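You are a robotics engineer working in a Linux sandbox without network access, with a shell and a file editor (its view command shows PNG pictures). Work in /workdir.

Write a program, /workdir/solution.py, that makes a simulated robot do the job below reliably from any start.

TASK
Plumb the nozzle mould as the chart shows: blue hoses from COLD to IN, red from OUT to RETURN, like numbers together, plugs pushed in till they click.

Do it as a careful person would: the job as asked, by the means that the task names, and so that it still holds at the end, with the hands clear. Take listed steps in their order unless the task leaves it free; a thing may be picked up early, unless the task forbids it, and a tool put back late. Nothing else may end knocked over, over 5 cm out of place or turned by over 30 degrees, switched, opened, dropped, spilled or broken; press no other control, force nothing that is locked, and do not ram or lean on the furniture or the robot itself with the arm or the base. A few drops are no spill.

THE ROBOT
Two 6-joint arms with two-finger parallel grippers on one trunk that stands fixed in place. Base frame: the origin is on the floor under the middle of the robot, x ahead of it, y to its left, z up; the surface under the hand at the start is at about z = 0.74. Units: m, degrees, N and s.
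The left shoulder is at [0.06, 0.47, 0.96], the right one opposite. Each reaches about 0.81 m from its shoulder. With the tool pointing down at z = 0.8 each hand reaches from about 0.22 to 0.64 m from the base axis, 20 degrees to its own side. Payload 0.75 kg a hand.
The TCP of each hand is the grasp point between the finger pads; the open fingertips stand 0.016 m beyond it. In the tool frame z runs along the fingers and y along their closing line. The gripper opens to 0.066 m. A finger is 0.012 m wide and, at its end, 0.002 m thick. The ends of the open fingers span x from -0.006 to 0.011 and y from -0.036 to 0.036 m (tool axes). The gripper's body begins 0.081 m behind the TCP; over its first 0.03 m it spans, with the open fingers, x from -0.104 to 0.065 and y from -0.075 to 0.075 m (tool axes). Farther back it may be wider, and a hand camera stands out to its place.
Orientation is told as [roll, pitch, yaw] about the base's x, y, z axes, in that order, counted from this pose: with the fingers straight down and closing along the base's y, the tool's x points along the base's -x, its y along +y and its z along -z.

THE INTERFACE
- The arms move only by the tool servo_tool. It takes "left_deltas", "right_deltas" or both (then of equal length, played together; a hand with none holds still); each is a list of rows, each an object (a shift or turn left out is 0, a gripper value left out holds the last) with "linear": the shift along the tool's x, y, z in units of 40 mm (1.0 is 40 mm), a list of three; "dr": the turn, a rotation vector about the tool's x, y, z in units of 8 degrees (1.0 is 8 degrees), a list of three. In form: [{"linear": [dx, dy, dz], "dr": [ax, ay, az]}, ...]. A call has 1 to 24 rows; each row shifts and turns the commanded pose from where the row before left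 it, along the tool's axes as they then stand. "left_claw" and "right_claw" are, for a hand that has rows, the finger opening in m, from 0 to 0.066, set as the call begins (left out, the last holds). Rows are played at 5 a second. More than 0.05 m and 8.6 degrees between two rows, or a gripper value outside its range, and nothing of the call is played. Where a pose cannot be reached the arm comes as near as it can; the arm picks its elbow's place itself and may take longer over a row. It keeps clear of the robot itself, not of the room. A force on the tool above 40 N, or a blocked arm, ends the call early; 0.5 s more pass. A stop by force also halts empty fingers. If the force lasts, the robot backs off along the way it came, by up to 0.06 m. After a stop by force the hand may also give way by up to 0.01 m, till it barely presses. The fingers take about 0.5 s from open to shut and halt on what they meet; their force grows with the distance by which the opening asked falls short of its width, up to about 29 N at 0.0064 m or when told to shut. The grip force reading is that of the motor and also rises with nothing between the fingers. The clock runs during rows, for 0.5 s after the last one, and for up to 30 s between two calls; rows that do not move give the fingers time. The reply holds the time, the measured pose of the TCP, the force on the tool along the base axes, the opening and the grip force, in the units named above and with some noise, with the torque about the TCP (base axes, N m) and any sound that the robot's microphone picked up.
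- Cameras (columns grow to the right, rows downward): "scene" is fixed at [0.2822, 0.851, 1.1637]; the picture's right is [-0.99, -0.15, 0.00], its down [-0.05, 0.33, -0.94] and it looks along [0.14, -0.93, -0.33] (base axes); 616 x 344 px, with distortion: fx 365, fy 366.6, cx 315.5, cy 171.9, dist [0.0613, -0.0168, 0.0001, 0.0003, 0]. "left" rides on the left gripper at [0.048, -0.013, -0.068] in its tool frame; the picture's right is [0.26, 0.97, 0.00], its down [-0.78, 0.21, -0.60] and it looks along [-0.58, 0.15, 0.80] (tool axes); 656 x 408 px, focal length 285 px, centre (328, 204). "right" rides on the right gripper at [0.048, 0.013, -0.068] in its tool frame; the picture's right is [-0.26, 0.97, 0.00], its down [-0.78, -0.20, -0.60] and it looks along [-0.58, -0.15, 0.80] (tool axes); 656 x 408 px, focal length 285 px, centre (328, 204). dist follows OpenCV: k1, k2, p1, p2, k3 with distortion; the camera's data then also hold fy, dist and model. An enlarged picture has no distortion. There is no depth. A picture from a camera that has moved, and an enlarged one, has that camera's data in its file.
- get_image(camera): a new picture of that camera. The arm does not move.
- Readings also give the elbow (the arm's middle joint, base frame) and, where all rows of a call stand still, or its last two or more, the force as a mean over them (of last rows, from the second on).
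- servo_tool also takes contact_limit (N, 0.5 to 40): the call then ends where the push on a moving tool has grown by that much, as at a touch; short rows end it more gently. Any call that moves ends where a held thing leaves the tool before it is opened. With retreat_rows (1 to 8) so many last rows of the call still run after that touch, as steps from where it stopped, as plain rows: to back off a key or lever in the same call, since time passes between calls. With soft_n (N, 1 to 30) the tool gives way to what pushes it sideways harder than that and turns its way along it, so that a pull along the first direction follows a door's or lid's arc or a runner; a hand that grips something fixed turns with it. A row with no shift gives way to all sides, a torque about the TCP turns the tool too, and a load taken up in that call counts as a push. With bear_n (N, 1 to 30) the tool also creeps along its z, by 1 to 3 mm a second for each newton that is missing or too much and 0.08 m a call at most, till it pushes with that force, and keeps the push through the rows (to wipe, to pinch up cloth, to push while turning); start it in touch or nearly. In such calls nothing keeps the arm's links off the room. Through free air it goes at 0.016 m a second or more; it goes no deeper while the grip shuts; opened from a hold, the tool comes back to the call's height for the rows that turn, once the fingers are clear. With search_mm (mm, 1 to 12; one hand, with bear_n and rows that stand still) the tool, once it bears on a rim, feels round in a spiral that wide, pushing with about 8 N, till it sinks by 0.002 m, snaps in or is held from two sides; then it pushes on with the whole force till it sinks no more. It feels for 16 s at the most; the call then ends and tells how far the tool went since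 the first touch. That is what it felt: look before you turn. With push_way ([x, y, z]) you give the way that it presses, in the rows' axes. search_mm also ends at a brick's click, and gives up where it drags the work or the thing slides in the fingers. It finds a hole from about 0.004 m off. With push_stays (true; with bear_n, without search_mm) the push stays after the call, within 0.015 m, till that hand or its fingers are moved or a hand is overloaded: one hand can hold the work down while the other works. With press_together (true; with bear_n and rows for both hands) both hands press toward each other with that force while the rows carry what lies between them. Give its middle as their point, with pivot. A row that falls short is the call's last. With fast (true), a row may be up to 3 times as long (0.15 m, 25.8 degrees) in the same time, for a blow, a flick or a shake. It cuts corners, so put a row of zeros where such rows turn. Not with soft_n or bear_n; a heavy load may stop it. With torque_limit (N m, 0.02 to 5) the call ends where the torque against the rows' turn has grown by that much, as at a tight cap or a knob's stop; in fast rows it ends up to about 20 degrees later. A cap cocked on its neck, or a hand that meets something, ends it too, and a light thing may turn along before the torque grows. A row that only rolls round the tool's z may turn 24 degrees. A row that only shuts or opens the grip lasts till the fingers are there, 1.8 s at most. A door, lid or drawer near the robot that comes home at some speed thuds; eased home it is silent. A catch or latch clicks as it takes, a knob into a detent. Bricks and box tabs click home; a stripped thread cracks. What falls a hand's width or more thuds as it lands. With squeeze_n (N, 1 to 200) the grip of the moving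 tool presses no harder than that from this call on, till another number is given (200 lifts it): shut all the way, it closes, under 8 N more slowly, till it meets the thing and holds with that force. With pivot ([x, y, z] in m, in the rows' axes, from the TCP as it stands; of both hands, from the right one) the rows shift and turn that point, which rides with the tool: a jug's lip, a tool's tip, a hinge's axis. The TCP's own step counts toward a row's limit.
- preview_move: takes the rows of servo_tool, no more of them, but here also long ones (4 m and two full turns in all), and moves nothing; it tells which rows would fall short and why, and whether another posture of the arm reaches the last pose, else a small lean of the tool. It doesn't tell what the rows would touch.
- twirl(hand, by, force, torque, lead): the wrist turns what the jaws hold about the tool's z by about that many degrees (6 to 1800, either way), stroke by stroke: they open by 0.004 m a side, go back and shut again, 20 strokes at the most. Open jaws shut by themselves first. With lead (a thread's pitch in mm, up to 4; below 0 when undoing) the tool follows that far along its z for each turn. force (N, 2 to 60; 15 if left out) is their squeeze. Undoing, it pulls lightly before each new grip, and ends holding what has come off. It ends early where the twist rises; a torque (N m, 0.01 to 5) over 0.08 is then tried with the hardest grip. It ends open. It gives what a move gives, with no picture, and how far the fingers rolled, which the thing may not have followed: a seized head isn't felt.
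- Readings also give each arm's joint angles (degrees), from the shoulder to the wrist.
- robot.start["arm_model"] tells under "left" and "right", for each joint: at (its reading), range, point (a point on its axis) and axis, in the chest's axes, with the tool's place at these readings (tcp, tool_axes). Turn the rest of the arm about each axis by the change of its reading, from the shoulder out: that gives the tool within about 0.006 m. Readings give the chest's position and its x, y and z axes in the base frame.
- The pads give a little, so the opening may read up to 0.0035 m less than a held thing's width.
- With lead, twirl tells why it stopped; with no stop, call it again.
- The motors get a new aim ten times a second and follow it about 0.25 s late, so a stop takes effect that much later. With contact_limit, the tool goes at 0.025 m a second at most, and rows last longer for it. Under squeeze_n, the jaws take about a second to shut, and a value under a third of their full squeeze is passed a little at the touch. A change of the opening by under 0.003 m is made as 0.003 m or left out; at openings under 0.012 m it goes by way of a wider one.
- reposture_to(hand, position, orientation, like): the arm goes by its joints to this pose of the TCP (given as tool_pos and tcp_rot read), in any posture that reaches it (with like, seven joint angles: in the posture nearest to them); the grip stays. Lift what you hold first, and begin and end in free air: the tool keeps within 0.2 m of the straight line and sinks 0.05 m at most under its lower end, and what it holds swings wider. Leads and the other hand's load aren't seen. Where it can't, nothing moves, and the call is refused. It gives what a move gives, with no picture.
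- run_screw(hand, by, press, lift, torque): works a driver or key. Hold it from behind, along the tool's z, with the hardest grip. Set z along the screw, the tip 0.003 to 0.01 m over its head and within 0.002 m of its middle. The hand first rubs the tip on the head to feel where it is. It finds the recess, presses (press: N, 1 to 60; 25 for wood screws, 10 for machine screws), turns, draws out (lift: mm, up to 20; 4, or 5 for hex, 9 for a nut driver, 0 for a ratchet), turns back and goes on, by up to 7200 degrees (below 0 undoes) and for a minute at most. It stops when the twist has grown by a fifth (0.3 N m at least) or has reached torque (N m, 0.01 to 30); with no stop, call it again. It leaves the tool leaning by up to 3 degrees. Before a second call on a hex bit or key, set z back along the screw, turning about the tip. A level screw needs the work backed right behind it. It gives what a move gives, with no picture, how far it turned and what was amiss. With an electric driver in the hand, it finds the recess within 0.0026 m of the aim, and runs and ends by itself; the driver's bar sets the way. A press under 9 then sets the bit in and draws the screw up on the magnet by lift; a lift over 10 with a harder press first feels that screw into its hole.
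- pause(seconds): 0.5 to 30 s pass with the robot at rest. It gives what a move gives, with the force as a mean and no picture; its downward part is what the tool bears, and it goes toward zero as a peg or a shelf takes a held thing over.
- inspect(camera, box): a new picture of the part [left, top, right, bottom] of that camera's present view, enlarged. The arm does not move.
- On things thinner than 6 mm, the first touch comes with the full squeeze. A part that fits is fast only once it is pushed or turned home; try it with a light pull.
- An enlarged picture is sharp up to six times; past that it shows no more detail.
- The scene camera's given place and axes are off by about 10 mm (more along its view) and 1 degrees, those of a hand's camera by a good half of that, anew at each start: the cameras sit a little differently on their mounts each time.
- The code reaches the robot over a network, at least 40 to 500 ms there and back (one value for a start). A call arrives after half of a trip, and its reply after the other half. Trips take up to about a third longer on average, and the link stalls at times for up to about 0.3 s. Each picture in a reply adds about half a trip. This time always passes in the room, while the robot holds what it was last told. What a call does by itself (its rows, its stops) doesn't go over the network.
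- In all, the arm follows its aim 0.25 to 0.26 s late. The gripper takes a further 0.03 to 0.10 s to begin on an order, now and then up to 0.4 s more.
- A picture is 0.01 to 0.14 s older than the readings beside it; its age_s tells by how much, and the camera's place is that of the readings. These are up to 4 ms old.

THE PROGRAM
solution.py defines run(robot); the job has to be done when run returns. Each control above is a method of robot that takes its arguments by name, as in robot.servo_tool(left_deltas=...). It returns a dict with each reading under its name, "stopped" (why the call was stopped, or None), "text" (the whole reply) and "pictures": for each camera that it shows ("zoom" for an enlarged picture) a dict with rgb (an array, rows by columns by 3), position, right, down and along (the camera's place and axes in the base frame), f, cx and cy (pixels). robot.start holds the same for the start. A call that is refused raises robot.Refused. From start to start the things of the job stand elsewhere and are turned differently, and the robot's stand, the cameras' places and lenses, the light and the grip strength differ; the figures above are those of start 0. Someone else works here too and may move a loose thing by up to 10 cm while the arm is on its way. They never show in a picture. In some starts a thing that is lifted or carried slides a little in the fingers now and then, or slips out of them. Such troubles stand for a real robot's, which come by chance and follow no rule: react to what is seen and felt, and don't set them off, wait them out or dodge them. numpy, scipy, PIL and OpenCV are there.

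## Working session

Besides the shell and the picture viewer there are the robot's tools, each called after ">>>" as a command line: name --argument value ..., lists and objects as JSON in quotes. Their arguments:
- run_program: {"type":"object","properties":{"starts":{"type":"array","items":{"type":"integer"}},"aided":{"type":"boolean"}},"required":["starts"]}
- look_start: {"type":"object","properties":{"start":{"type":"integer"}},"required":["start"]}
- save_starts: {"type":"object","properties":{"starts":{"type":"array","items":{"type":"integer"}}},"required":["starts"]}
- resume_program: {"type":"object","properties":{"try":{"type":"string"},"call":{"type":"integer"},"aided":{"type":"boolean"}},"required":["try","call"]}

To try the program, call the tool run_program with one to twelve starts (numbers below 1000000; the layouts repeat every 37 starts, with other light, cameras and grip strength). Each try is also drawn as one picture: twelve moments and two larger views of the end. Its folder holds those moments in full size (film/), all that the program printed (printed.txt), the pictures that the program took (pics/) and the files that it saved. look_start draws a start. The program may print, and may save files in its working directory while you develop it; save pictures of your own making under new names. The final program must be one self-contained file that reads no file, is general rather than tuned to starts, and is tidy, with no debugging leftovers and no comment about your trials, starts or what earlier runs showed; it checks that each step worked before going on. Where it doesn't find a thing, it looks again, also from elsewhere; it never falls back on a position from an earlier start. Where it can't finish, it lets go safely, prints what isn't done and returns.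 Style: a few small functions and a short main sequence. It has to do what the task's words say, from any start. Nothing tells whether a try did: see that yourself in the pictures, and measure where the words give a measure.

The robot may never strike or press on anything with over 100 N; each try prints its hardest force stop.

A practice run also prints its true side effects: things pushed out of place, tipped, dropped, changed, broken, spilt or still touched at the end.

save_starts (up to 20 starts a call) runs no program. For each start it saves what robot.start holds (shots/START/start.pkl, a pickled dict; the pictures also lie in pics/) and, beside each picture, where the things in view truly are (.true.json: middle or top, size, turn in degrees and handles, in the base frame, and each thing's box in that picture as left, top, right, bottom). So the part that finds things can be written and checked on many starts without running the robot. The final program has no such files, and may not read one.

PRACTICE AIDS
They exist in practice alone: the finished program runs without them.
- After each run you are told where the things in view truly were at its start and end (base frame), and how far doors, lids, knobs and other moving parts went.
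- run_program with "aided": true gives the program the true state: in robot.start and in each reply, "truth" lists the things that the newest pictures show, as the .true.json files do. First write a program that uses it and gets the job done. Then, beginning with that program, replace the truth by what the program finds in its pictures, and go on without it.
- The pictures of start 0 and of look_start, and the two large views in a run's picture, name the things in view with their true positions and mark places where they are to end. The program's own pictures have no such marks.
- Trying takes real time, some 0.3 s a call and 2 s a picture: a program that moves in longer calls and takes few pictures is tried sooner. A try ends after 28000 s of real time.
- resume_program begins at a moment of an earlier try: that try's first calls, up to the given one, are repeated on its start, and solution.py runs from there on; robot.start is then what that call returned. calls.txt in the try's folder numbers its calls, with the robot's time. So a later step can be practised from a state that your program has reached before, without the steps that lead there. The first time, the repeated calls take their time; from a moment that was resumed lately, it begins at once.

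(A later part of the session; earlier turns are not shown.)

View /workdir/view/a.png

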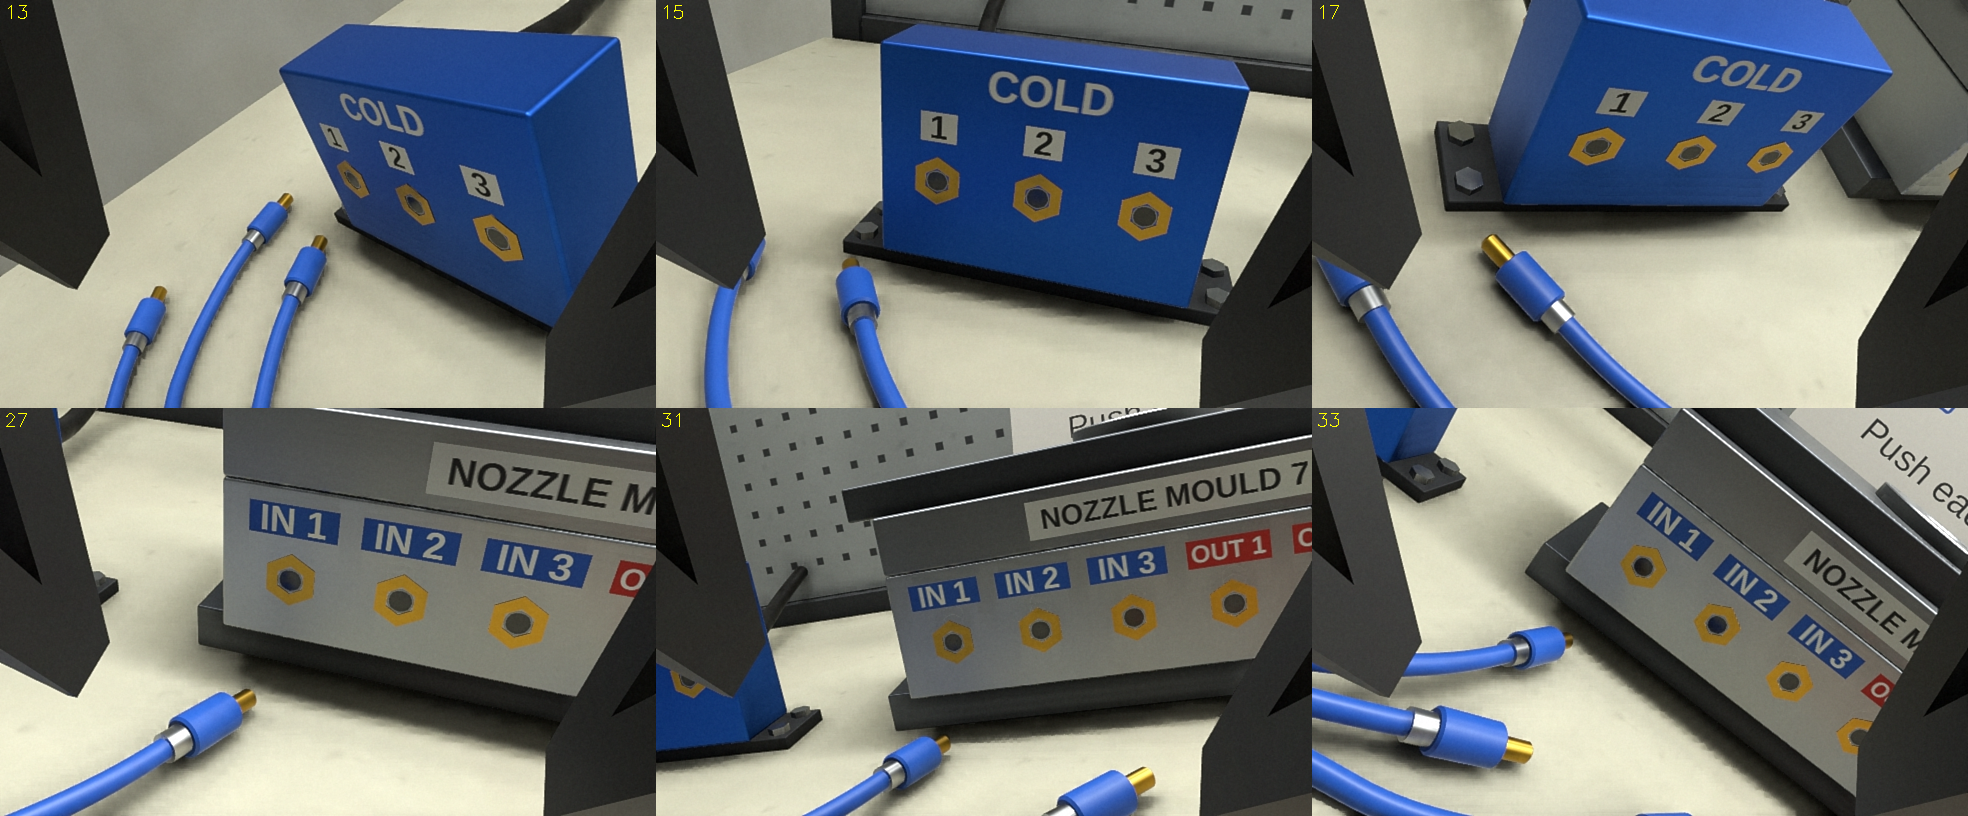

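```bash
cd /workdir; ls; wc -l src/*.py; cat src/a_arm.py src/b_view.py
```

```text
dev
pics
runs
shots
solution.py
src
start0
view
  237 src/a_arm.py
  142 src/b_view.py
  120 src/c_station.py
  232 src/d_hoses.py
  243 src/e_hand.py
  164 src/f_job.py
 1138 total
"""Plumbs the nozzle mould: blue hoses from COLD n to IN n, red ones from OUT n to RETURN n."""
import contextlib
import copy
import functools
import itertools

import cv2
import numpy as np
from scipy.spatial.distance import cdist
from scipy.spatial.transform import Rotation

UP = np.array([0.0, 0.0, 1.0])
FINGERS_DOWN = np.diag([-1.0, 1.0, -1.0])
JOINTS = [0, 1, 3, 4, 5, 6]                 # the third of the seven readings is no joint
STIFFNESS = np.array([75.0, 265.0, 260.0, 65.0, 175.0, 30.0])       # N m / rad
SLACK = np.radians([0.7, 1.0, 0.6, 0.6, 0.4, 0.7])                  # how far friction lets each joint trail
SAG = np.radians([0.0, -0.3, -0.7, 0.0, 0.2, 0.0])                  # the usual lag when reaching forward or down
OPEN, CLEAR, AJAR = 0.066, 0.034, 0.022
LENS, SIGHT = np.array([0.048, 0.0, -0.068]), np.array([-0.58, 0.0, 0.815])     # in the tool's axes
TABLE, TABLE_COLOUR = 0.74, np.array([1.0, 0.985, 0.935])


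def unit(v):
    return v / np.linalg.norm(v, axis=-1, keepdims=True)


def turn(w):
    return cv2.Rodrigues(np.asarray(w, float))[0]


def rotvec(R):
    return Rotation.from_matrix(R).as_rotvec()


def heading(yaw, rise=0.0):
    return np.array([np.cos(yaw) * np.cos(rise), np.sin(yaw) * np.cos(rise), np.sin(rise)])


def attitude(axis, pitch, roll=0.0):
    """Tool axes for holding a rod along axis, leaning back by pitch and sideways by roll."""
    side = unit(np.cross(UP, axis))
    level = np.column_stack([axis, side, np.cross(axis, side)])
    return level @ Rotation.from_euler("XY", [roll, -pitch], degrees=True).as_matrix() @ FINGERS_DOWN


class OutOfReach(Exception):
    """No joint angles give the pose that was asked for."""


class Arm:
    """One arm, addressed by its true pose: the readings plus the errors that calibrate() finds."""

    def __init__(self, robot, hand):
        self.robot, self.hand, self.reply = robot, hand, robot.start
        model = robot.start["arm_model"][hand]
        chest, origin = np.array(robot.start["chest axes"]).T, np.array(robot.start["chest position"])
        self.limits = np.radians(np.array(model["range"])[JOINTS])
        self.points = np.array(model["point"])[JOINTS] @ chest.T + origin
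        self.axes = unit(np.array(model["axis"])[JOINTS] @ chest.T)
        self.tcp = chest @ model["tcp"] + origin
        self.tool = Rotation.from_matrix(chest @ np.array(model["tool_axes"]).T).as_matrix()
        self.tcp, self.tool, self.points, self.axes = self.chain(-np.radians(np.array(model["at"])[JOINTS]))
        self.errors = np.zeros(12)          # joint offsets, camera shift, camera turn
        self.assume(self.joints())
        self.sounds = []
        self.side = np.sign(self.points[0, 1])
        pixels = robot.start["pictures"][hand]["rgb"].reshape(-1, 3)
        table = np.median(pixels[pixels.min(1) > np.percentile(pixels.min(1), 70)], axis=0)
        self.white = (table / table[0] / TABLE_COLOUR).astype(np.float32)

    def chain(self, q):
        """TCP, tool axes, and a point and the axis of each joint at the angles q."""
        R, t, points, axes = np.eye(3), np.zeros(3), [], []
        for point, axis, angle in zip(self.points, self.axes, q):
            points.append(R @ point + t)
            axes.append(R @ axis)
            R = R @ turn(axis * angle)
            t = points[-1] - R @ point
        return R @ self.tcp + t, R @ self.tool, np.array(points), np.array(axes)

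    def jacobian(self, q):
        p, _, points, axes = self.chain(q)
        return np.vstack([np.cross(axes, p - points).T, axes.T])

    def solve(self, p, R):
        """Joint angles for a pose, with the elbow up; None out of reach."""
        shoulder, elbow, wrist = self.points[[1, 2, 4]]
        goal = p + R @ self.tool.T @ (wrist - self.tcp) - shoulder
        upper, fore = elbow - shoulder, wrist - elbow
        a, b = np.linalg.norm(upper), np.linalg.norm(fore)
        bend = (goal @ goal - a * a - b * b) / (2 * a * b)
        if abs(bend) > 0.995:
            return None

        def angle(axis, u, v):
            return np.arctan2(axis @ np.cross(u, v), u @ v - (u @ axis) * (v @ axis))

        q1 = angle(self.axes[0], np.cross(self.axes[1], UP), goal)
        q3 = np.arccos(bend) - angle(self.axes[2], upper, fore)
        swing, fold = turn(self.axes[0] * q1), turn(self.axes[2] * q3)
        q2 = angle(self.axes[1], upper + fold @ fore, swing.T @ goal)
        rest = (swing @ turn(self.axes[1] * q2) @ fold).T @ R @ self.tool.T
        frame = np.column_stack([self.axes[3], self.axes[4], np.cross(self.axes[3], self.axes[4])])
        m = frame.T @ rest @ frame
        wrist = np.arctan2(m[1, 0], -m[2, 0]), np.arccos(np.clip(m[0, 0], -1, 1)), np.arctan2(m[0, 1], m[0, 2])
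        return self.polish(np.array([q1, q2, q3, *wrist]), p, R)

    def polish(self, q, p, R):
        for _ in range(2):
            at, axes = self.chain(q)[:2]
            J = self.jacobian(q)
            q = q + np.linalg.solve(J.T @ J + 1e-5 * np.eye(6), J.T @ np.r_[p - at, rotvec(R @ axes.T)])
        return q

    def ease(self, p, R):
        """Degrees to spare at a pose before a joint's limit, a straight elbow or a straight wrist."""
        q = self.solve(p, R)
        if q is None:
            return -90.0
        spare = np.degrees(np.r_[q - self.limits[:, 0], self.limits[:, 1] - q, q[2], q[4]])
        return (spare - np.r_[np.zeros(12), 20, 8]).min()

    def joints(self):
        """The motors' angles, sharpened by the finer reading of the tool's pose."""
        q = np.radians(np.array(self.reply[self.hand + "_joint angles"])[JOINTS])
        R = Rotation.from_euler("xyz", self.reply[self.hand + "_tcp_rot"], degrees=True).as_matrix()
        return self.polish(q, np.array(self.reply[self.hand + "_tool_pos"]), R @ FINGERS_DOWN)

    def pose(self):
        return self.chain(self.joints() + self.errors[:6])[:2]

    def width(self):
        return self.reply[self.hand + "_grip_width"]

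    def assume(self, q):
        """Takes these angles as the command that the next rows start from."""
        self.command, self.order = q, self.chain(q)[:2]

    def rows(self, path, longest=1.0):
        """Rows from the present command through the sets of motor angles in path, and the pose that they end in."""
        rows, (p, R) = [], self.order
        for p1, R1 in (self.chain(q)[:2] for q in path):
            parts = int(max(np.linalg.norm(p1 - p) / 0.04, np.linalg.norm(rotvec(R.T @ R1)) / 0.14) / longest) + 1
            for left in range(parts, 0, -1):
                # The robot rounds each row to 0.1 mm and 0.01 degrees; the next row makes up for it.
                shift, twist = (R.T @ (p1 - p) / left).round(4), np.degrees(rotvec(R.T @ R1) / left).round(2)
                rows.append({"linear": (shift / 0.04).tolist(), "dr": (twist / 8).tolist()})
                p, R = p + R @ shift, R @ turn(np.radians(twist))
        return rows, (p, R)

    def play(self, path, claw=None):
        """Commands the sets of motor angles in path; False if the arm was stopped or fell short."""
        rows, end = self.rows(path)
        options = {} if claw is None else {self.hand + "_claw": claw}
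        for i in range(0, len(rows), 24):
            self.reply = self.robot.servo_tool(**{self.hand + "_deltas": rows[i:i + 24]}, **options)
            self.sounds.append(str(self.reply.get("heard", "")))
            if self.reply["stopped"]:
                self.assume(self.joints())
                return False
            if "out of reach" in self.reply["text"]:
                self.sync()
                return False
        self.command, self.order = path[-1], end
        return True

    def line(self, q0, q1, step):
        """Angles that take the TCP straight from q0 to q1 while the wrist's joints turn evenly."""
        (p0, R0), (p1, R1) = self.chain(q0)[:2], self.chain(q1)[:2]
        n = int(max(np.linalg.norm(p1 - p0) / step, np.abs(q1 - q0).max() / 0.12,
                    np.linalg.norm(rotvec(R0.T @ R1)) / 0.1)) + 1
        path = []
        for share in np.arange(1, n + 1) / n:
            q = q0 + share * (q1 - q0)
            for _ in range(3):
                J = self.jacobian(q)[:3, :3]
                miss = p0 + share * (p1 - p0) - self.chain(q)[0]
                q[:3] += np.linalg.solve(J.T @ J + 1e-4 * np.eye(3), J.T @ miss)
            path.append(q)
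        return path

    def route(self, poses, step):
        """Motor angles that lead through true poses (position, tool axes); None if one is out of reach."""
        path = [self.command]
        for q in (self.solve(*pose) for pose in poses):
            if q is None:
                return None
            path += self.line(path[-1], q - self.errors[:6], step)
        return path[1:]

    def go(self, *poses, step=0.035, claw=None):
        """Moves through true poses; False if it did not get there."""
        path = self.route(poses, step)
        return bool(path) and self.play(path, claw)

    def can_go(self, *poses):
        path = self.route(poses, 0.035)
        if not path:
            return False
        rows = self.rows(path[::-len(path) // 24][::-1], longest=100)[0]
        return "short" not in self.robot.preview_move(**{self.hand + "_deltas": rows})["text"]

    def aim(self, p, R):
        """The motors' angles for a true pose."""
        q = self.solve(p, R)
        if q is None:
            raise OutOfReach
        return q - self.errors[:6]

    def glide(self, p, R, way, lag=None):
        """Backs off and eases up to a pose along way, so that each joint trails by an amount that repeats.

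        Leads the command by lag, and gives a better value for it."""
        goal = self.aim(p, R)
        rates = np.linalg.solve(self.jacobian(goal), np.r_[way, 0, 0, 0])
        trust = 0.4
        if lag is None:
            self.drag, lag, trust = np.sign(rates) * SLACK, SAG, 0.0
        back = 0.012 * rates + 2.2 * self.drag
        self.play(self.line(self.command, goal + lag - back, 0.02)
                  + [goal + lag - share ** 2 * back for share in np.linspace(1, 0, 11)])
        return trust * lag + (1 - trust) * (self.command - self.joints())

    def slide(self, p, R, lag, step=0.004):
        """Goes on from a glide, along the same way."""
        return self.play(self.line(self.command, self.aim(p, R) + lag, step))

    def grip(self, opening):
        return self.play([self.command] * 3, claw=opening)

    def sync(self):
        """Makes the robot's commanded pose the one that is kept here."""
        p, R = self.chain(self.joints())[:2]
        self.reply = self.robot.reposture_to(
            hand=self.hand, position=p.tolist(), like=self.reply[self.hand + "_joint angles"],
            orientation=Rotation.from_matrix(R @ FINGERS_DOWN).as_euler("xyz", degrees=True).tolist())
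        self.assume(self.polish(self.joints(), p, R))


class View:
    """A hand camera's picture, as maps of how blue, red and brassy each pixel is."""

    def __init__(self, arm, box=None):
        robot = arm.robot
        reply = robot.get_image(camera=arm.hand) if box is None else robot.inspect(camera=arm.hand, box=box)
        picture = next(iter(reply["pictures"].values()))
        self.arm, self.q = arm, arm.joints()
        p, R = arm.chain(self.q)[:2]
        axes = Rotation.from_matrix(np.column_stack([picture[k] for k in ("right", "down", "along")]))
        self.mount = R.T @ (picture["position"] - p), R.T @ axes.as_matrix()
        self.f, self.centre = picture["f"], np.array([picture["cx"], picture["cy"]]) - 0.5
        self.size = np.array(picture["rgb"].shape[1::-1])
        rgb = cv2.GaussianBlur(picture["rgb"] / arm.white, (0, 0), 0.7)
        (r, g, b), light = cv2.split(rgb), rgb.max(2)
        colours = {"blue": np.minimum(b - r, 2 * (b - g)), "red": np.minimum(r - g, r - 2 * g + b),
                   "brass": np.minimum(r, g) - b}
        self.maps = {name: colour.clip(0) / (light + 25) for name, colour in colours.items()}
        self.maps.update(rgb=rgb, light=light, tone=np.log(rgb + 15))
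        self.place(arm.errors)
        if box is None:
            arm.whole = self

    def place(self, errors):
        p, R = self.arm.chain(self.q + errors[:6])[:2]
        self.origin, self.axes = p + R @ (self.mount[0] + errors[6:9]), R @ turn(errors[9:]) @ self.mount[1]

    def pixel(self, points):
        local = (points - self.origin) @ self.axes
        return local[..., :2] / np.maximum(local[..., 2:], 1e-3) * self.f + self.centre

    def point(self, pixel, height):
        """Where the line of sight through a pixel comes down to a height."""
        ray = self.axes @ np.r_[(pixel - self.centre) / self.f, 1.0]
        return self.origin + ray * (height - self.origin[2]) / min(ray[2], -1e-3)

    def sample(self, name, pixels):
        """A map's values at pixels; nan outside the picture."""
        image, count = self.maps[name], pixels.size // 2
        places = np.resize(np.float32(pixels), (count // 256 + 1, 256, 2))
        values = cv2.remap(np.float32(image), places, None, cv2.INTER_LINEAR, borderValue=[np.nan] * 4)
        return values.reshape(-1, *image.shape[2:])[:count].reshape(pixels.shape[:-1] + image.shape[2:])

    def across(self, outline):
        """The pixels of an outline's points, and the way out across it at each."""
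        _, points, outward, tangents = outline
        pixels = self.pixel(points)
        ways = unit(self.pixel(points + 1e-4 * tangents) - pixels)[:, ::-1] * [1, -1]
        return pixels, ways * np.sign(((self.pixel(points + 1e-4 * outward) - pixels) * ways).sum(1, keepdims=True))

    def contrast(self, names, pixels, steps):
        """How clear an edge lies between a step before each pixel and a step beyond: any edge, or the named colour's."""
        inner, outer = pixels - steps, pixels + steps
        contrast = np.tanh(np.linalg.norm(self.sample("tone", inner) - self.sample("tone", outer), axis=-1) / 0.5)
        for name in set(names) - {"any"}:
            own = names == name
            drop = self.sample(name, inner[..., own, :]) - self.sample(name, outer[..., own, :])
            contrast[..., own] += np.tanh(drop.clip(0) / 0.25)
        return np.nan_to_num(contrast)

    def edges(self, outline, reach):
        """For each point of an outline: the nearest edge of its kind, the way across it, and whether there is one."""
        pixels, ways = self.across(outline)
        reach, blur = reach * self.f / np.linalg.norm(outline[1][0] - self.origin) + 1, 1.5 + self.f / 1200
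        steps = np.arange(-2 * int(reach), 2 * int(reach) + 1)[:, None] / 2
        contrast = self.contrast(outline[0], pixels + steps[..., None] * ways, blur * ways)
        best = np.argmax(contrast * (1 - 0.3 * np.abs(steps) / reach), axis=0)
        pixels = pixels + steps[best] * ways
        lines = pixels + np.linspace(-1.4, 1.4, 11)[:, None, None] * blur * ways
        colours = np.nan_to_num(self.sample("rgb", lines))
        colours -= colours[-1]
        inside = ((colours * colours[0]).sum(2) / ((colours[0] ** 2).sum(1) + 1)).clip(0, 1).mean(0)
        return pixels + 3 * blur * (inside[:, None] - 0.5) * ways, ways, contrast[best, np.arange(len(best))] > 0.3

    def rings(self):
        """The middles of the whole brass rings."""
        outlines, tree = cv2.findContours(np.uint8(self.maps["brass"] > 0.2), cv2.RETR_CCOMP, cv2.CHAIN_APPROX_NONE)
        found = []
        for i, outline in enumerate(outlines):
            outer = cv2.moments(outline)
            if tree[0, i, 3] >= 0 and outer["m00"] > 4:
                inner, outer = outer, cv2.moments(outlines[tree[0, i, 3]])
                a, b = (np.array([m["m10"], m["m01"]]) / m["m00"] for m in (outer, inner))
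                if inner["m00"] > 0.08 * outer["m00"] and np.linalg.norm(a - b) < 0.06 * outer["m00"] ** 0.5:
                    found.append(a)
        return found


def fit(misses, guess, spread, start=None, rounds=6):
    """Robust least squares: makes misses(x), given in units of their usual size, small near guess."""
    x = np.array(guess if start is None else start, float)
    for _ in range(rounds):
        r = misses(x)
        J = np.array([misses(x + 1e-4 * step) - r for step in np.diag(spread)]).T / 1e-4
        weights = 1 / (1 + (r / max(1.5, 2 * np.median(np.abs(r)))) ** 2)
        x -= spread * np.linalg.solve(J.T * weights @ J + np.eye(len(x)), J.T @ (weights * r) + (x - guess) / spread)
    return x


def fit_outline(views, outline, guess, spread, reaches, start=None):
    """Moves outline(x, view) onto the edges in the views; gives x and the share of it that the best view confirms."""
    x = np.array(guess if start is None else start, float)
    for reach in reaches:
        found = [view.edges(outline(x, view), reach) for view in views]

        def misses(x):
            return [((view.pixel(outline(x, view)[1]) - edge) * across).sum(1)[ok] / (0.6 + view.f / 1000)
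                    for view, (edge, across, ok) in zip(views, found)]

        if not any(ok.any() for _, _, ok in found):
            return x, 0.0
        x = fit(lambda x: np.concatenate(misses(x)), guess, spread, x, 2)
    return x, max(np.sum(np.abs(miss) < 1.5) for miss in misses(x)) / len(found[0][2])


def look_at(arm, target, distance, yaw, pitch, roll=0):
    """Aims the hand's camera at target through the open fingers, leaning as the arm's reach requires."""
    leans = sorted(itertools.product(range(-20, 41, 10), range(-40, 41, 10)), key=lambda lean: np.hypot(*lean))
    for back, aside in leans:
        R = attitude(heading(yaw), pitch + back, roll + aside)
        p = target - R @ (LENS + distance * SIGHT)
        if p[2] > TABLE + 0.09 and arm.ease(p, R) > 8:
            return arm.go((p, R))
    return False


def zoom(arm, target, width):
    """An enlarged view round the place where the hand's camera should see target."""
    whole = copy.copy(arm.whole)
    whole.q = arm.joints()
    whole.place(arm.errors)
    half = whole.size * width / whole.size[0] / 2
    middle = np.clip(whole.pixel(target), half, whole.size - half)
    return View(arm, np.r_[middle - half, middle + half].round().astype(int).tolist())


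def park(arm):
    rest = np.array([0.34, 0.48 * arm.side, 1.06])
    if np.linalg.norm(arm.pose()[0] - rest) > 0.03:
        arm.go((rest, attitude(heading(0), 5)))
```

```bash
cd /workdir; cat src/c_station.py src/d_hoses.py
```

```text
ROWS = ["COLD", "IN", "OUT", "RETURN"]                      # three sockets each, from left to right
ROW_PLACES = np.array([0.315, 0.0675, -0.0675, -0.315])     # from the middle of the mould
SPACING, SOCKET_Z, HEXAGON = 0.045, TABLE + 0.05, 0.0115
# Boxes round a row's middle: inwards, to the left and upwards.
BLOCK, FLANGE = [(0, 0.045), (-0.073, 0.073), (-0.05, 0.06)], [(-0.004, 0.05), (-0.093, 0.093), (-0.05, -0.034)]
MOULD, MOULD_TOP = [(0, 0.13), (-0.087, 0.087), (-0.05, 0.07)], [(-0.015, 0.13), (-0.087, 0.087), (0.07, 0.095)]
TOUR = [(0.3, 0, 0, 0), (0.26, 35, 10, 25), (0.25, 0, 25, 0), (0.26, -35, 10, -25), (0.3, 0, 30, 30), (0.3, 0, 30, -30)]


def partner(socket):
    """The socket that the chart joins to this one; a socket is a row and a place in it."""
    return socket[0] ^ 1, socket[1]


class Station:
    """The rows of sockets, each with a middle and a heading, fitted together with the arms' errors."""

    def __init__(self, arms):
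        self.arms, self.sightings, self.rows = arms, [], None
        self.filled = {}            # for each socket with a plug in it, whether that has clicked

    def sockets(self, row):
        middle, yaw = self.rows[row, :3], self.rows[row, 3]
        return middle + np.outer([1, 0, -1], SPACING * heading(yaw + np.pi / 2))

    def frame(self, row):
        yaw = self.rows[row, 3]
        return np.array([heading(yaw), heading(yaw + np.pi / 2), UP])

    def place(self, socket):
        return self.sockets(socket[0])[socket[1]]

    def arc(self, socket):
        """Points on the near half of a hose that hangs from this socket towards its partner."""
        t = np.linspace(0, 0.5, 50)[:, None]
        mouth, out = self.place(socket), -heading(self.rows[socket[0], 3])
        bow = 0.032 * out + t * (1 - t) * (0.45 * out - 0.12 * UP) + t * t * (3 - 2 * t) * (self.place(partner(socket)) - mouth)
        return mouth + np.vstack([np.arange(0, 0.032, 0.004)[:, None] * out, bow])

    def faces(self):
        """The corners of the coloured parts: the two blocks and the mould's labelled face."""
        for row in range(4):
            box = BLOCK if row in (0, 3) else [(0, 0.001), (-0.07, 0.07), (-0.015, 0.035)]
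            yield self.rows[row, :3] + np.array(list(itertools.product(*box))) @ self.frame(row)

    def clearance(self, points):
        """How far the nearest of some points is from the blocks and the mould."""
        gaps = []
        for row in range(4):
            local = (points - self.rows[row, :3]) @ self.frame(row).T
            for box in np.array([BLOCK, FLANGE] if row in (0, 3) else [MOULD, MOULD_TOP]):
                gaps.append(np.maximum(box[:, 0] - local, local - box[:, 1]).max(1).min())
        return min(gaps)

    def refine(self, view, socket):
        """Where a close view puts a socket, and the share of its hexagon's edge that was found."""
        angles = np.radians(np.arange(7) * 60)
        corners = HEXAGON * np.column_stack([0 * angles, np.sin(angles), np.cos(angles)]) @ self.frame(socket[0])
        sides = [("brass", a + share * (b - a), a + b, b - a) for a, b in zip(corners, corners[1:]) for share in (0.25, 0.5, 0.75)]
        names, points, outward, tangents = map(np.array, zip(*sides))
        return fit_outline([view], lambda x, view: (names, x + points, unit(outward), unit(tangents)),
                           self.place(socket), np.array([0.0007, 0.002, 0.002]), (0.003, 0.001))

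    def note(self, view):
        """Keeps each row that the view shows whole; the colour round a socket or of its label tells the row."""
        patch = np.array([[0, y, z] for y in np.linspace(-0.012, 0.012, 9) for z in (-0.003, 0, 0.003)])
        found = [[] for _ in ROWS]
        for pixel in view.rings():
            p = view.point(pixel, SOCKET_Z)
            for row, colour, height in (0, "blue", -0.02), (3, "red", -0.02), (1, "blue", 0.023), (2, "red", 0.023):
                if np.mean(view.sample(colour, view.pixel(p + patch + height * UP)) > 0.25) > 0.3:
                    found[row].append((p, pixel))
                    break
        for row, rings in enumerate(found):
            if len(rings) == 3:
                points, pixels = map(np.array, zip(*sorted(rings, key=lambda ring: -ring[0][1])))
                if np.allclose(np.linalg.norm(np.diff(points, axis=0), axis=1), SPACING, rtol=0.25):
                    self.sightings.append((view, row, pixels))
        view.maps.clear()

    def calibrate(self):
        """Fits rows, joint offsets and camera mounts to all sightings; gives the usual miss in radians."""
        def unpack(x):
            self.rows = np.column_stack([x[24:27] + np.outer(ROW_PLACES, heading(x[27] + np.pi / 2)), np.full(4, x[27])])
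            self.rows += x[28:].reshape(3, 4)[[0, 1, 1, 2]]
            for arm, errors in zip(self.arms, x[:24].reshape(2, 12)):
                arm.errors = errors.copy()
            for view in {view for view, _, _ in self.sightings}:
                view.place(view.arm.errors)

        def misses(x):
            unpack(x)
            return np.ravel([(view.pixel(self.sockets(row)) - pixels) / view.f for view, row, pixels in self.sightings])

        middles = [view.point(pixels[1], SOCKET_Z) - [0, ROW_PLACES[row], 0] for view, row, pixels in self.sightings]
        guess = np.r_[np.zeros(24), np.median(middles, axis=0), np.zeros(13)]
        spread = np.r_[([0.015, 0.008, 0.008, 0.05, 0.03, 0.04] + [0.006] * 3 + [0.008] * 3) * 2,
                       0.1, 0.1, 0.001, 0.1, [0.001, 0.001, 0.0002, 0.004] * 3]
        x = fit(lambda x: misses(x) / 0.002, guess, spread)
        return np.median(np.abs(misses(x)))

    def survey(self):
        """Finds the rows from afar, then has each arm view its own two from several sides."""
        for y, arm in itertools.product((0.2, 0.32, 0.08, 0.44), self.arms):
            if not self.sightings:
                arm.go((np.array([0.28, y * arm.side, 1.0]), attitude(heading(0), 10)))
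                self.note(View(arm, [128, 80, 528, 330]))
                park(arm)
        if not self.sightings:
            return False
        for arm, rows in zip(self.arms, [(0, 1), (3, 2)]):
            for row in rows:
                self.calibrate()
                for distance, yaw, pitch, roll in TOUR:
                    if look_at(arm, self.rows[row, :3], distance, self.rows[row, 3] + np.radians(yaw), pitch, roll):
                        self.note(View(arm, [168, 104, 488, 303]))
            park(arm)
        return self.calibrate() < 0.002


# A plug along its axis, from its middle: brass nose, coloured body, steel ferrule, then the hose.
TIP, FRONT, REAR, NECK = 0.019, 0.005, -0.019, -0.027
NOSE_R, BODY_R, FERRULE_R, HOSE_R = 0.0039, 0.0079, 0.0056, 0.0045
HOSE_LENGTH, LINKS, STITCH = 0.356, 28, 0.004       # a hose is traced in links and kept as points a stitch apart


def plug_outline(middle, axis, colour, view):
    """Points on the edges of a plug as the view sees them, with their colours, outward ways and tangents."""
    eye = view.origin - middle
    near = unit(eye - (eye @ axis) * axis)
    side, parts = np.cross(axis, near), []
    for name, radius, ends in ("brass", NOSE_R, (0.013, TIP - 0.0015)), (colour, BODY_R, (REAR + 0.002, FRONT - 0.001)):
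        for sign in 1, -1:
            out = unit(sign * side + near * radius / (eye @ near))
            parts += [(name, middle + s * axis + radius * out, out, axis) for s in np.linspace(*ends, 7)]
    rims = [("brass", NOSE_R, TIP - 0.001, 1), (colour, BODY_R, FRONT - 0.0003, 1)]
    rims += [(colour, FERRULE_R, REAR, -1), ("any", FERRULE_R, NECK, 1)]
    if view.f / np.linalg.norm(eye) > 3000:
        rims += [("any", BODY_R, REAR + 0.0012, -1), ("any", BODY_R - 0.0009, REAR, -1)]
    for name, radius, s, way in rims:
        half = -1 if s > 0 and eye @ axis > s else 1
        for angle in np.linspace(-1.2, 1.2, 11):
            out = half * np.cos(angle) * near + np.sin(angle) * side
            parts.append((name, middle + s * axis + radius * out, way * axis, np.cross(axis, out)))
    return [np.array(column) for column in zip(*parts)]


class Plug:
    """A hose's end: where its middle is, where its nose points, and the socket that it is in."""

    def __init__(self, colour, middle, axis, socket=None, hidden=False):
        self.colour, self.middle, self.axis, self.socket, self.hidden = colour, middle, axis, socket, hidden

    def explains(self, view, spot):
        """Whether a spot in a view is this plug's nose."""
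        nose = self.middle + 0.012 * self.axis
        return np.linalg.norm(view.point(spot, nose[2]) - nose) < 0.008

    def refine(self, views):
        """Fits the plug to its edges in views from afar; gives the share of them that were found."""
        guess = np.r_[self.middle, np.arctan2(self.axis[1], self.axis[0]), np.arcsin(self.axis[2])]
        x, share = fit_outline(views, lambda x, view: plug_outline(x[:3], heading(*x[3:]), self.colour, view),
                               guess, np.array([0.003, 0.003, 0.0004, 0.1, 0.04]), (0.003, 0.002, 0.001))
        self.middle, self.axis = x[:3], heading(*x[3:])
        return share

    def locate(self, view, spread, held=False):
        """Finds the plug in a close view; gives the share of its edges that were found.

        spread tells how far it may be off: along, across and up, in yaw and in pitch."""
        middle, axis, spread = self.middle, self.axis, np.array(spread)
        tool = view.arm.chain(view.q + view.arm.errors[:6])[1]
        side = unit(tool[:, 1] - (tool[:, 1] @ axis) * axis)
        frame = np.array([axis, side, np.cross(axis, side)])
        outline = plug_outline(middle, axis, self.colour, view)
        shown = (outline[1] - middle) @ side * np.sign(view.mount[0][1]) < (0.006 if held else 1)
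        names, points = outline[0][shown], outline[1][shown] - middle
        ways = view.across(outline)[1][shown] * view.f / np.linalg.norm(view.origin - middle)

        def moved(x):
            return middle + x[..., :3] @ frame, Rotation.from_rotvec(x[..., 3:] @ [frame[2], -side]).as_matrix()

        random, best, stride = np.random.default_rng(0), np.zeros((1, 5)), spread
        for blur in 0.0014, 0.0008, 0.0005, 0.0003:
            x = best[random.integers(len(best), size=5000)] + random.normal(size=(5000, 5)) * stride
            middles, turns = moved(x)
            contrast = view.contrast(names, view.pixel(middles[:, None] + points @ turns.transpose(0, 2, 1)), blur * ways)
            best = x[np.argsort(((x / spread) ** 2).sum(1) / 2 - contrast.sum(1))[:60]]
            stride = np.minimum(spread / 2, blur * np.array([1, 0.5, 0.7, 25, 35]))

        def shape(x, view):
            at, turned = moved(x)
            return [column[shown] for column in plug_outline(at, turned @ axis, self.colour, view)]

        x, share = fit_outline([view], shape, np.zeros(5), spread, (0.0004, 0.0003), best[0])
        self.middle, self.axis = moved(x)[0], moved(x)[1] @ axis
        return share


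class Hose:
    """An unfinished hose: the plug that goes in next, the other one, and the course from tip to tip."""

    def __init__(self, plug, far, course, doubt):
        self.plug, self.far, self.doubt = plug, far, doubt
        course = np.vstack([plug.middle + TIP * plug.axis, course, far.middle + TIP * far.axis])
        run = np.r_[0, np.cumsum(np.linalg.norm(np.diff(course, axis=0), axis=1))]
        self.course = np.column_stack([np.interp(np.arange(0, run[-1], STITCH), run, column) for column in course.T])


def pairings(ends, links, single):
    """All ways to pair ends up, with their costs; an end that stays single is paired with itself."""
    if not ends:
        yield 0.0, []
    for other in ends:
        for cost, pairs in pairings([end for end in ends[1:] if end != other], links, single):
            yield cost + (single if other == ends[0] else links[ends[0], other][0]), [(ends[0], other), *pairs]


class Scan:
    """Views of the table from above, and what they show of one colour's hoses."""

    def __init__(self, views, colour, station):
        self.views, self.colour, self.other = views, colour, "red" if colour == "blue" else "blue"
        for view in views:
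            coloured = view.maps[colour] > 0.25
            hidden = (view.maps["light"] < 0.42 * np.percentile(view.maps["light"], 85)) & ~coloured
            hidden = cv2.morphologyEx(np.uint8(hidden & (view.maps["brass"] < 0.2)), cv2.MORPH_OPEN, np.ones((11, 11)))
            hidden = cv2.dilate(hidden | (view.maps[self.other] > 0.3), np.ones((5, 5)))
            for corners in station.faces():
                cv2.fillConvexPoly(hidden, cv2.convexHull(np.int32(view.pixel(corners).clip(-2000, 2000))), 1)
            inside, outside = (cv2.distanceTransform(np.uint8(m), cv2.DIST_L2, 5) for m in (coloured, ~coloured))
            view.maps["depth"] = np.where(hidden, np.nan, cv2.GaussianBlur(inside - outside, (0, 0), 0.7))
            view.maps["seen"] = np.where(hidden, np.nan, 1.0)

    def likeness(self, middles, axes):
        """How well the views agree with a plug at each of these poses, up to 1 for one that lies flat."""
        marks = [("brass", 1, 3, [(s, 0, NOSE_R / 2) for s in (0.011, 0.014, 0.017)]),
                 (self.colour, 1, 3, [(s, t, 0.004) for s in (-0.015, -0.007, 0.002) for t in (-0.005, 0, 0.005)]),
                 (self.colour, 0, 1, [(-0.0225, 0, FERRULE_R)]),
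                 (self.colour, 1, 1, [(s, 0, 0.002) for s in (-0.031, -0.037)]),
                 (self.colour, 0, 1, [(s, t, 0) for s in (-0.007, 0.014) for t in (-0.011, 0.011)])]
        frames = np.stack([axes, unit(np.cross(UP, axes)), np.broadcast_to(UP, axes.shape)], axis=1)
        score = 0
        for name, wanted, weight, points in marks:
            pixels = [view.pixel(middles[:, None] + np.array(points) @ frames) for view in self.views]
            values = np.array([view.sample(name, at) * view.sample("seen", at) for view, at in zip(self.views, pixels)])
            agree = 1 - np.abs(np.clip((values - 0.1) / 0.2, 0, 1) - wanted)
            score += weight * ((np.nansum(agree, 0) + 0.02) / (np.isfinite(agree).sum(0) + 0.1)).mean(1)
        lift = np.abs(middles[:, 2] - TABLE - BODY_R)
        return score / 9 - 0.05 * np.tanh(lift / 0.004) - lift - 0.1 * np.abs(axes[:, 2])

    def noses(self):
        """The brassy spots that lie next to the hoses' colour, each with its view."""
        for view in self.views:
            near = cv2.dilate(np.uint8(view.maps[self.colour] > 0.25), np.ones((21, 21)))
            _, _, stats, spots = cv2.connectedComponentsWithStats(np.uint8(view.maps["brass"] * view.maps["seen"] > 0.2))
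            for spot in spots[1:][stats[1:, cv2.CC_STAT_AREA] >= 8]:
                if near[int(spot[1]), int(spot[0])]:
                    yield view, spot

    def plugs(self):
        """The loose plugs: each brassy spot may be the nose of one."""
        poses = [(yaw, rise, height, back) for yaw in np.radians(np.arange(0, 360, 8)) for back in (0.011, 0.014)
                 for height in (0.008, 0.012, 0.017, 0.023, 0.03, 0.038, 0.046) for rise in (-0.25, 0, 0.25, 0.5)
                 if height > 0.007 + 0.028 * rise]
        yaws, rises, heights, backs = np.array(poses).T
        axes, guesses, tried, fitted, plugs = heading(yaws, rises).T, [], [], [], []
        for view, spot in self.noses():
            middles = view.point(spot, TABLE + heights[:, None]) - backs[:, None] * axes
            scores = self.likeness(middles, axes)
            guesses += [(scores[k], middles[k], axes[k], view, spot) for k in np.argsort(-scores)[:20] if scores[k] > 0.65]
        for _, middle, axis, view, spot in sorted(guesses, key=lambda guess: -guess[0]):
            if all(np.linalg.norm(np.r_[middle, axis / 60] - other) > 0.008 for other in tried):
                tried.append(np.r_[middle, axis / 60])
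                plug = Plug(self.colour, middle, axis)
                share = plug.refine(self.views)
                plug.share, plug.score = share, self.likeness(plug.middle[None], plug.axis[None])[0]
                fitted.append((share + plug.score, plug, view, spot))
        for score, plug, view, spot in sorted(fitted, key=lambda entry: -entry[0]):
            if score > 1.4 and not any(other.explains(view, spot) or np.linalg.norm(plug.middle - other.middle) < 0.013
                                       for other in plugs):
                plugs.append(plug)
        self.tried = len(tried)
        return plugs

    def cover(self, name, points):
        """The share of the views that show a colour at each point."""
        values = np.array([view.sample(name, view.pixel(points)) for view in self.views])
        return (values > 0.25).sum(0) / (np.isfinite(values).sum(0) + 0.1)

    def absence(self, points):
        """How far the views put each point off a hose's middle line: 0 on it, 1 at its edge."""
        off = np.array([1 - view.sample("depth", view.pixel(points)) / view.f / HOSE_R
                        * ((points - view.origin) @ view.axes[:, 2]) for view in self.views])
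        off = np.clip(off, 0, 2) ** 2
        return (np.nansum(off, 0) + 0.02) / (np.isfinite(off).sum(0) + 0.1)

    def follow(self, plug, steps):
        """The likeliest courses of a hose from a plug on: their costs, points and last directions."""
        bends, climbs = (np.radians(a.ravel()) for a in np.meshgrid(np.arange(-24, 25, 3), [-10, -4, 0, 4, 10]))
        paths = (plug.middle + NECK * plug.axis)[None, None]
        yaw, rise = np.array([np.arctan2(-plug.axis[1], -plug.axis[0])]), np.array([np.arcsin(-plug.axis[2])])
        cost, curve = np.zeros(1), np.zeros(1)
        for _ in range(steps):
            parent = np.repeat(np.arange(len(cost)), len(bends))
            bend, climb = np.tile(bends, len(cost)), np.tile(climbs, len(cost))
            yaw, rise, curve = yaw[parent] + bend, rise[parent] + climb, curve[parent]
            points = paths[parent, -1] + HOSE_LENGTH / LINKS * heading(yaw, rise).T
            lift = points[:, 2] - TABLE - HOSE_R
            cost = cost[parent] + ((bend - curve) / 0.08) ** 2 + (climb / 0.15) ** 2 + 12 * self.absence(points)
            cost += ((lift - lift.clip(0, 0.06)) / 0.003) ** 2 + 20 * lift
            cells = np.round(np.column_stack([points / [0.002, 0.002, 0.004], yaw / 0.08])) @ [1, 1e3, 1e6, 1e9]
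            order = np.argsort(cost)[:6000]
            keep = order[np.sort(np.unique(cells[order], return_index=True)[1])[:400]]
            paths = np.concatenate([paths[parent[keep]], points[keep, None]], axis=1)
            cost, yaw, rise, curve = cost[keep], yaw[keep], rise[keep], (0.7 * curve + 0.3 * bend)[keep]
        return cost, paths, heading(yaw, rise).T

    def links(self, plugs):
        """For each two plugs, the cost and course of the likeliest hose between them."""
        halves, links = [self.follow(plug, LINKS // 2) for plug in plugs], {}
        for i, j in itertools.combinations(range(len(plugs)), 2):
            (cost_i, paths_i, ways_i), (cost_j, paths_j, ways_j) = halves[i], halves[j]
            cost = (cost_i[:, None] + cost_j + cdist(paths_i[:, -1], paths_j[:, -1], "sqeuclidean") / 0.003 ** 2
                    + cdist(ways_i, -ways_j, "sqeuclidean") / 0.15 ** 2)
            a, b = np.unravel_index(cost.argmin(), cost.shape)
            links[i, j] = np.inf if plugs[i].socket and plugs[j].socket else cost[a, b], np.vstack([paths_i[a], paths_j[b, -2::-1]])
        return links

    def hoses(self, plugs, count, outward):
        """Joins plugs up to hoses, of which there are count; a loose hose's end that lies farther outward comes last."""
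        links = self.links(plugs)
        ranked = sorted(pairings(list(range(len(plugs))), links, 45 if len(plugs) < 2 * count else 150), key=lambda way: way[0])
        note('scan', self.colour, len(plugs), [(round(cost), pairs) for cost, pairs in ranked[:2]])
        REC.log.append(('note', 'plugs', [(p.middle, p.axis, p.socket) for p in plugs]))
        for i, j in ranked[0][1]:
            a, b = plugs[i], plugs[j]
            margin = min([cost for cost, pairs in ranked if (i, j) not in pairs], default=np.inf) - ranked[0][0]
            if i != j:
                course = links[i, j][1]
            else:
                cost, course, way = (part[0] for part in self.follow(a, LINKS))
                b = Plug(self.colour, course[-1] - NECK * way, way, hidden=True)
                if cost > 200 and not a.socket:
                    continue
            if a.socket or (not b.socket and (a.middle - b.middle) @ outward > 0):
                a, b, course = b, a, course[::-1]
            hose = Hose(a, b, course, 8 * max(0, 20 - margin) if b.socket else 0)
            hose.under = self.cover(self.other, hose.course).max() > 0.6
            yield hose
```

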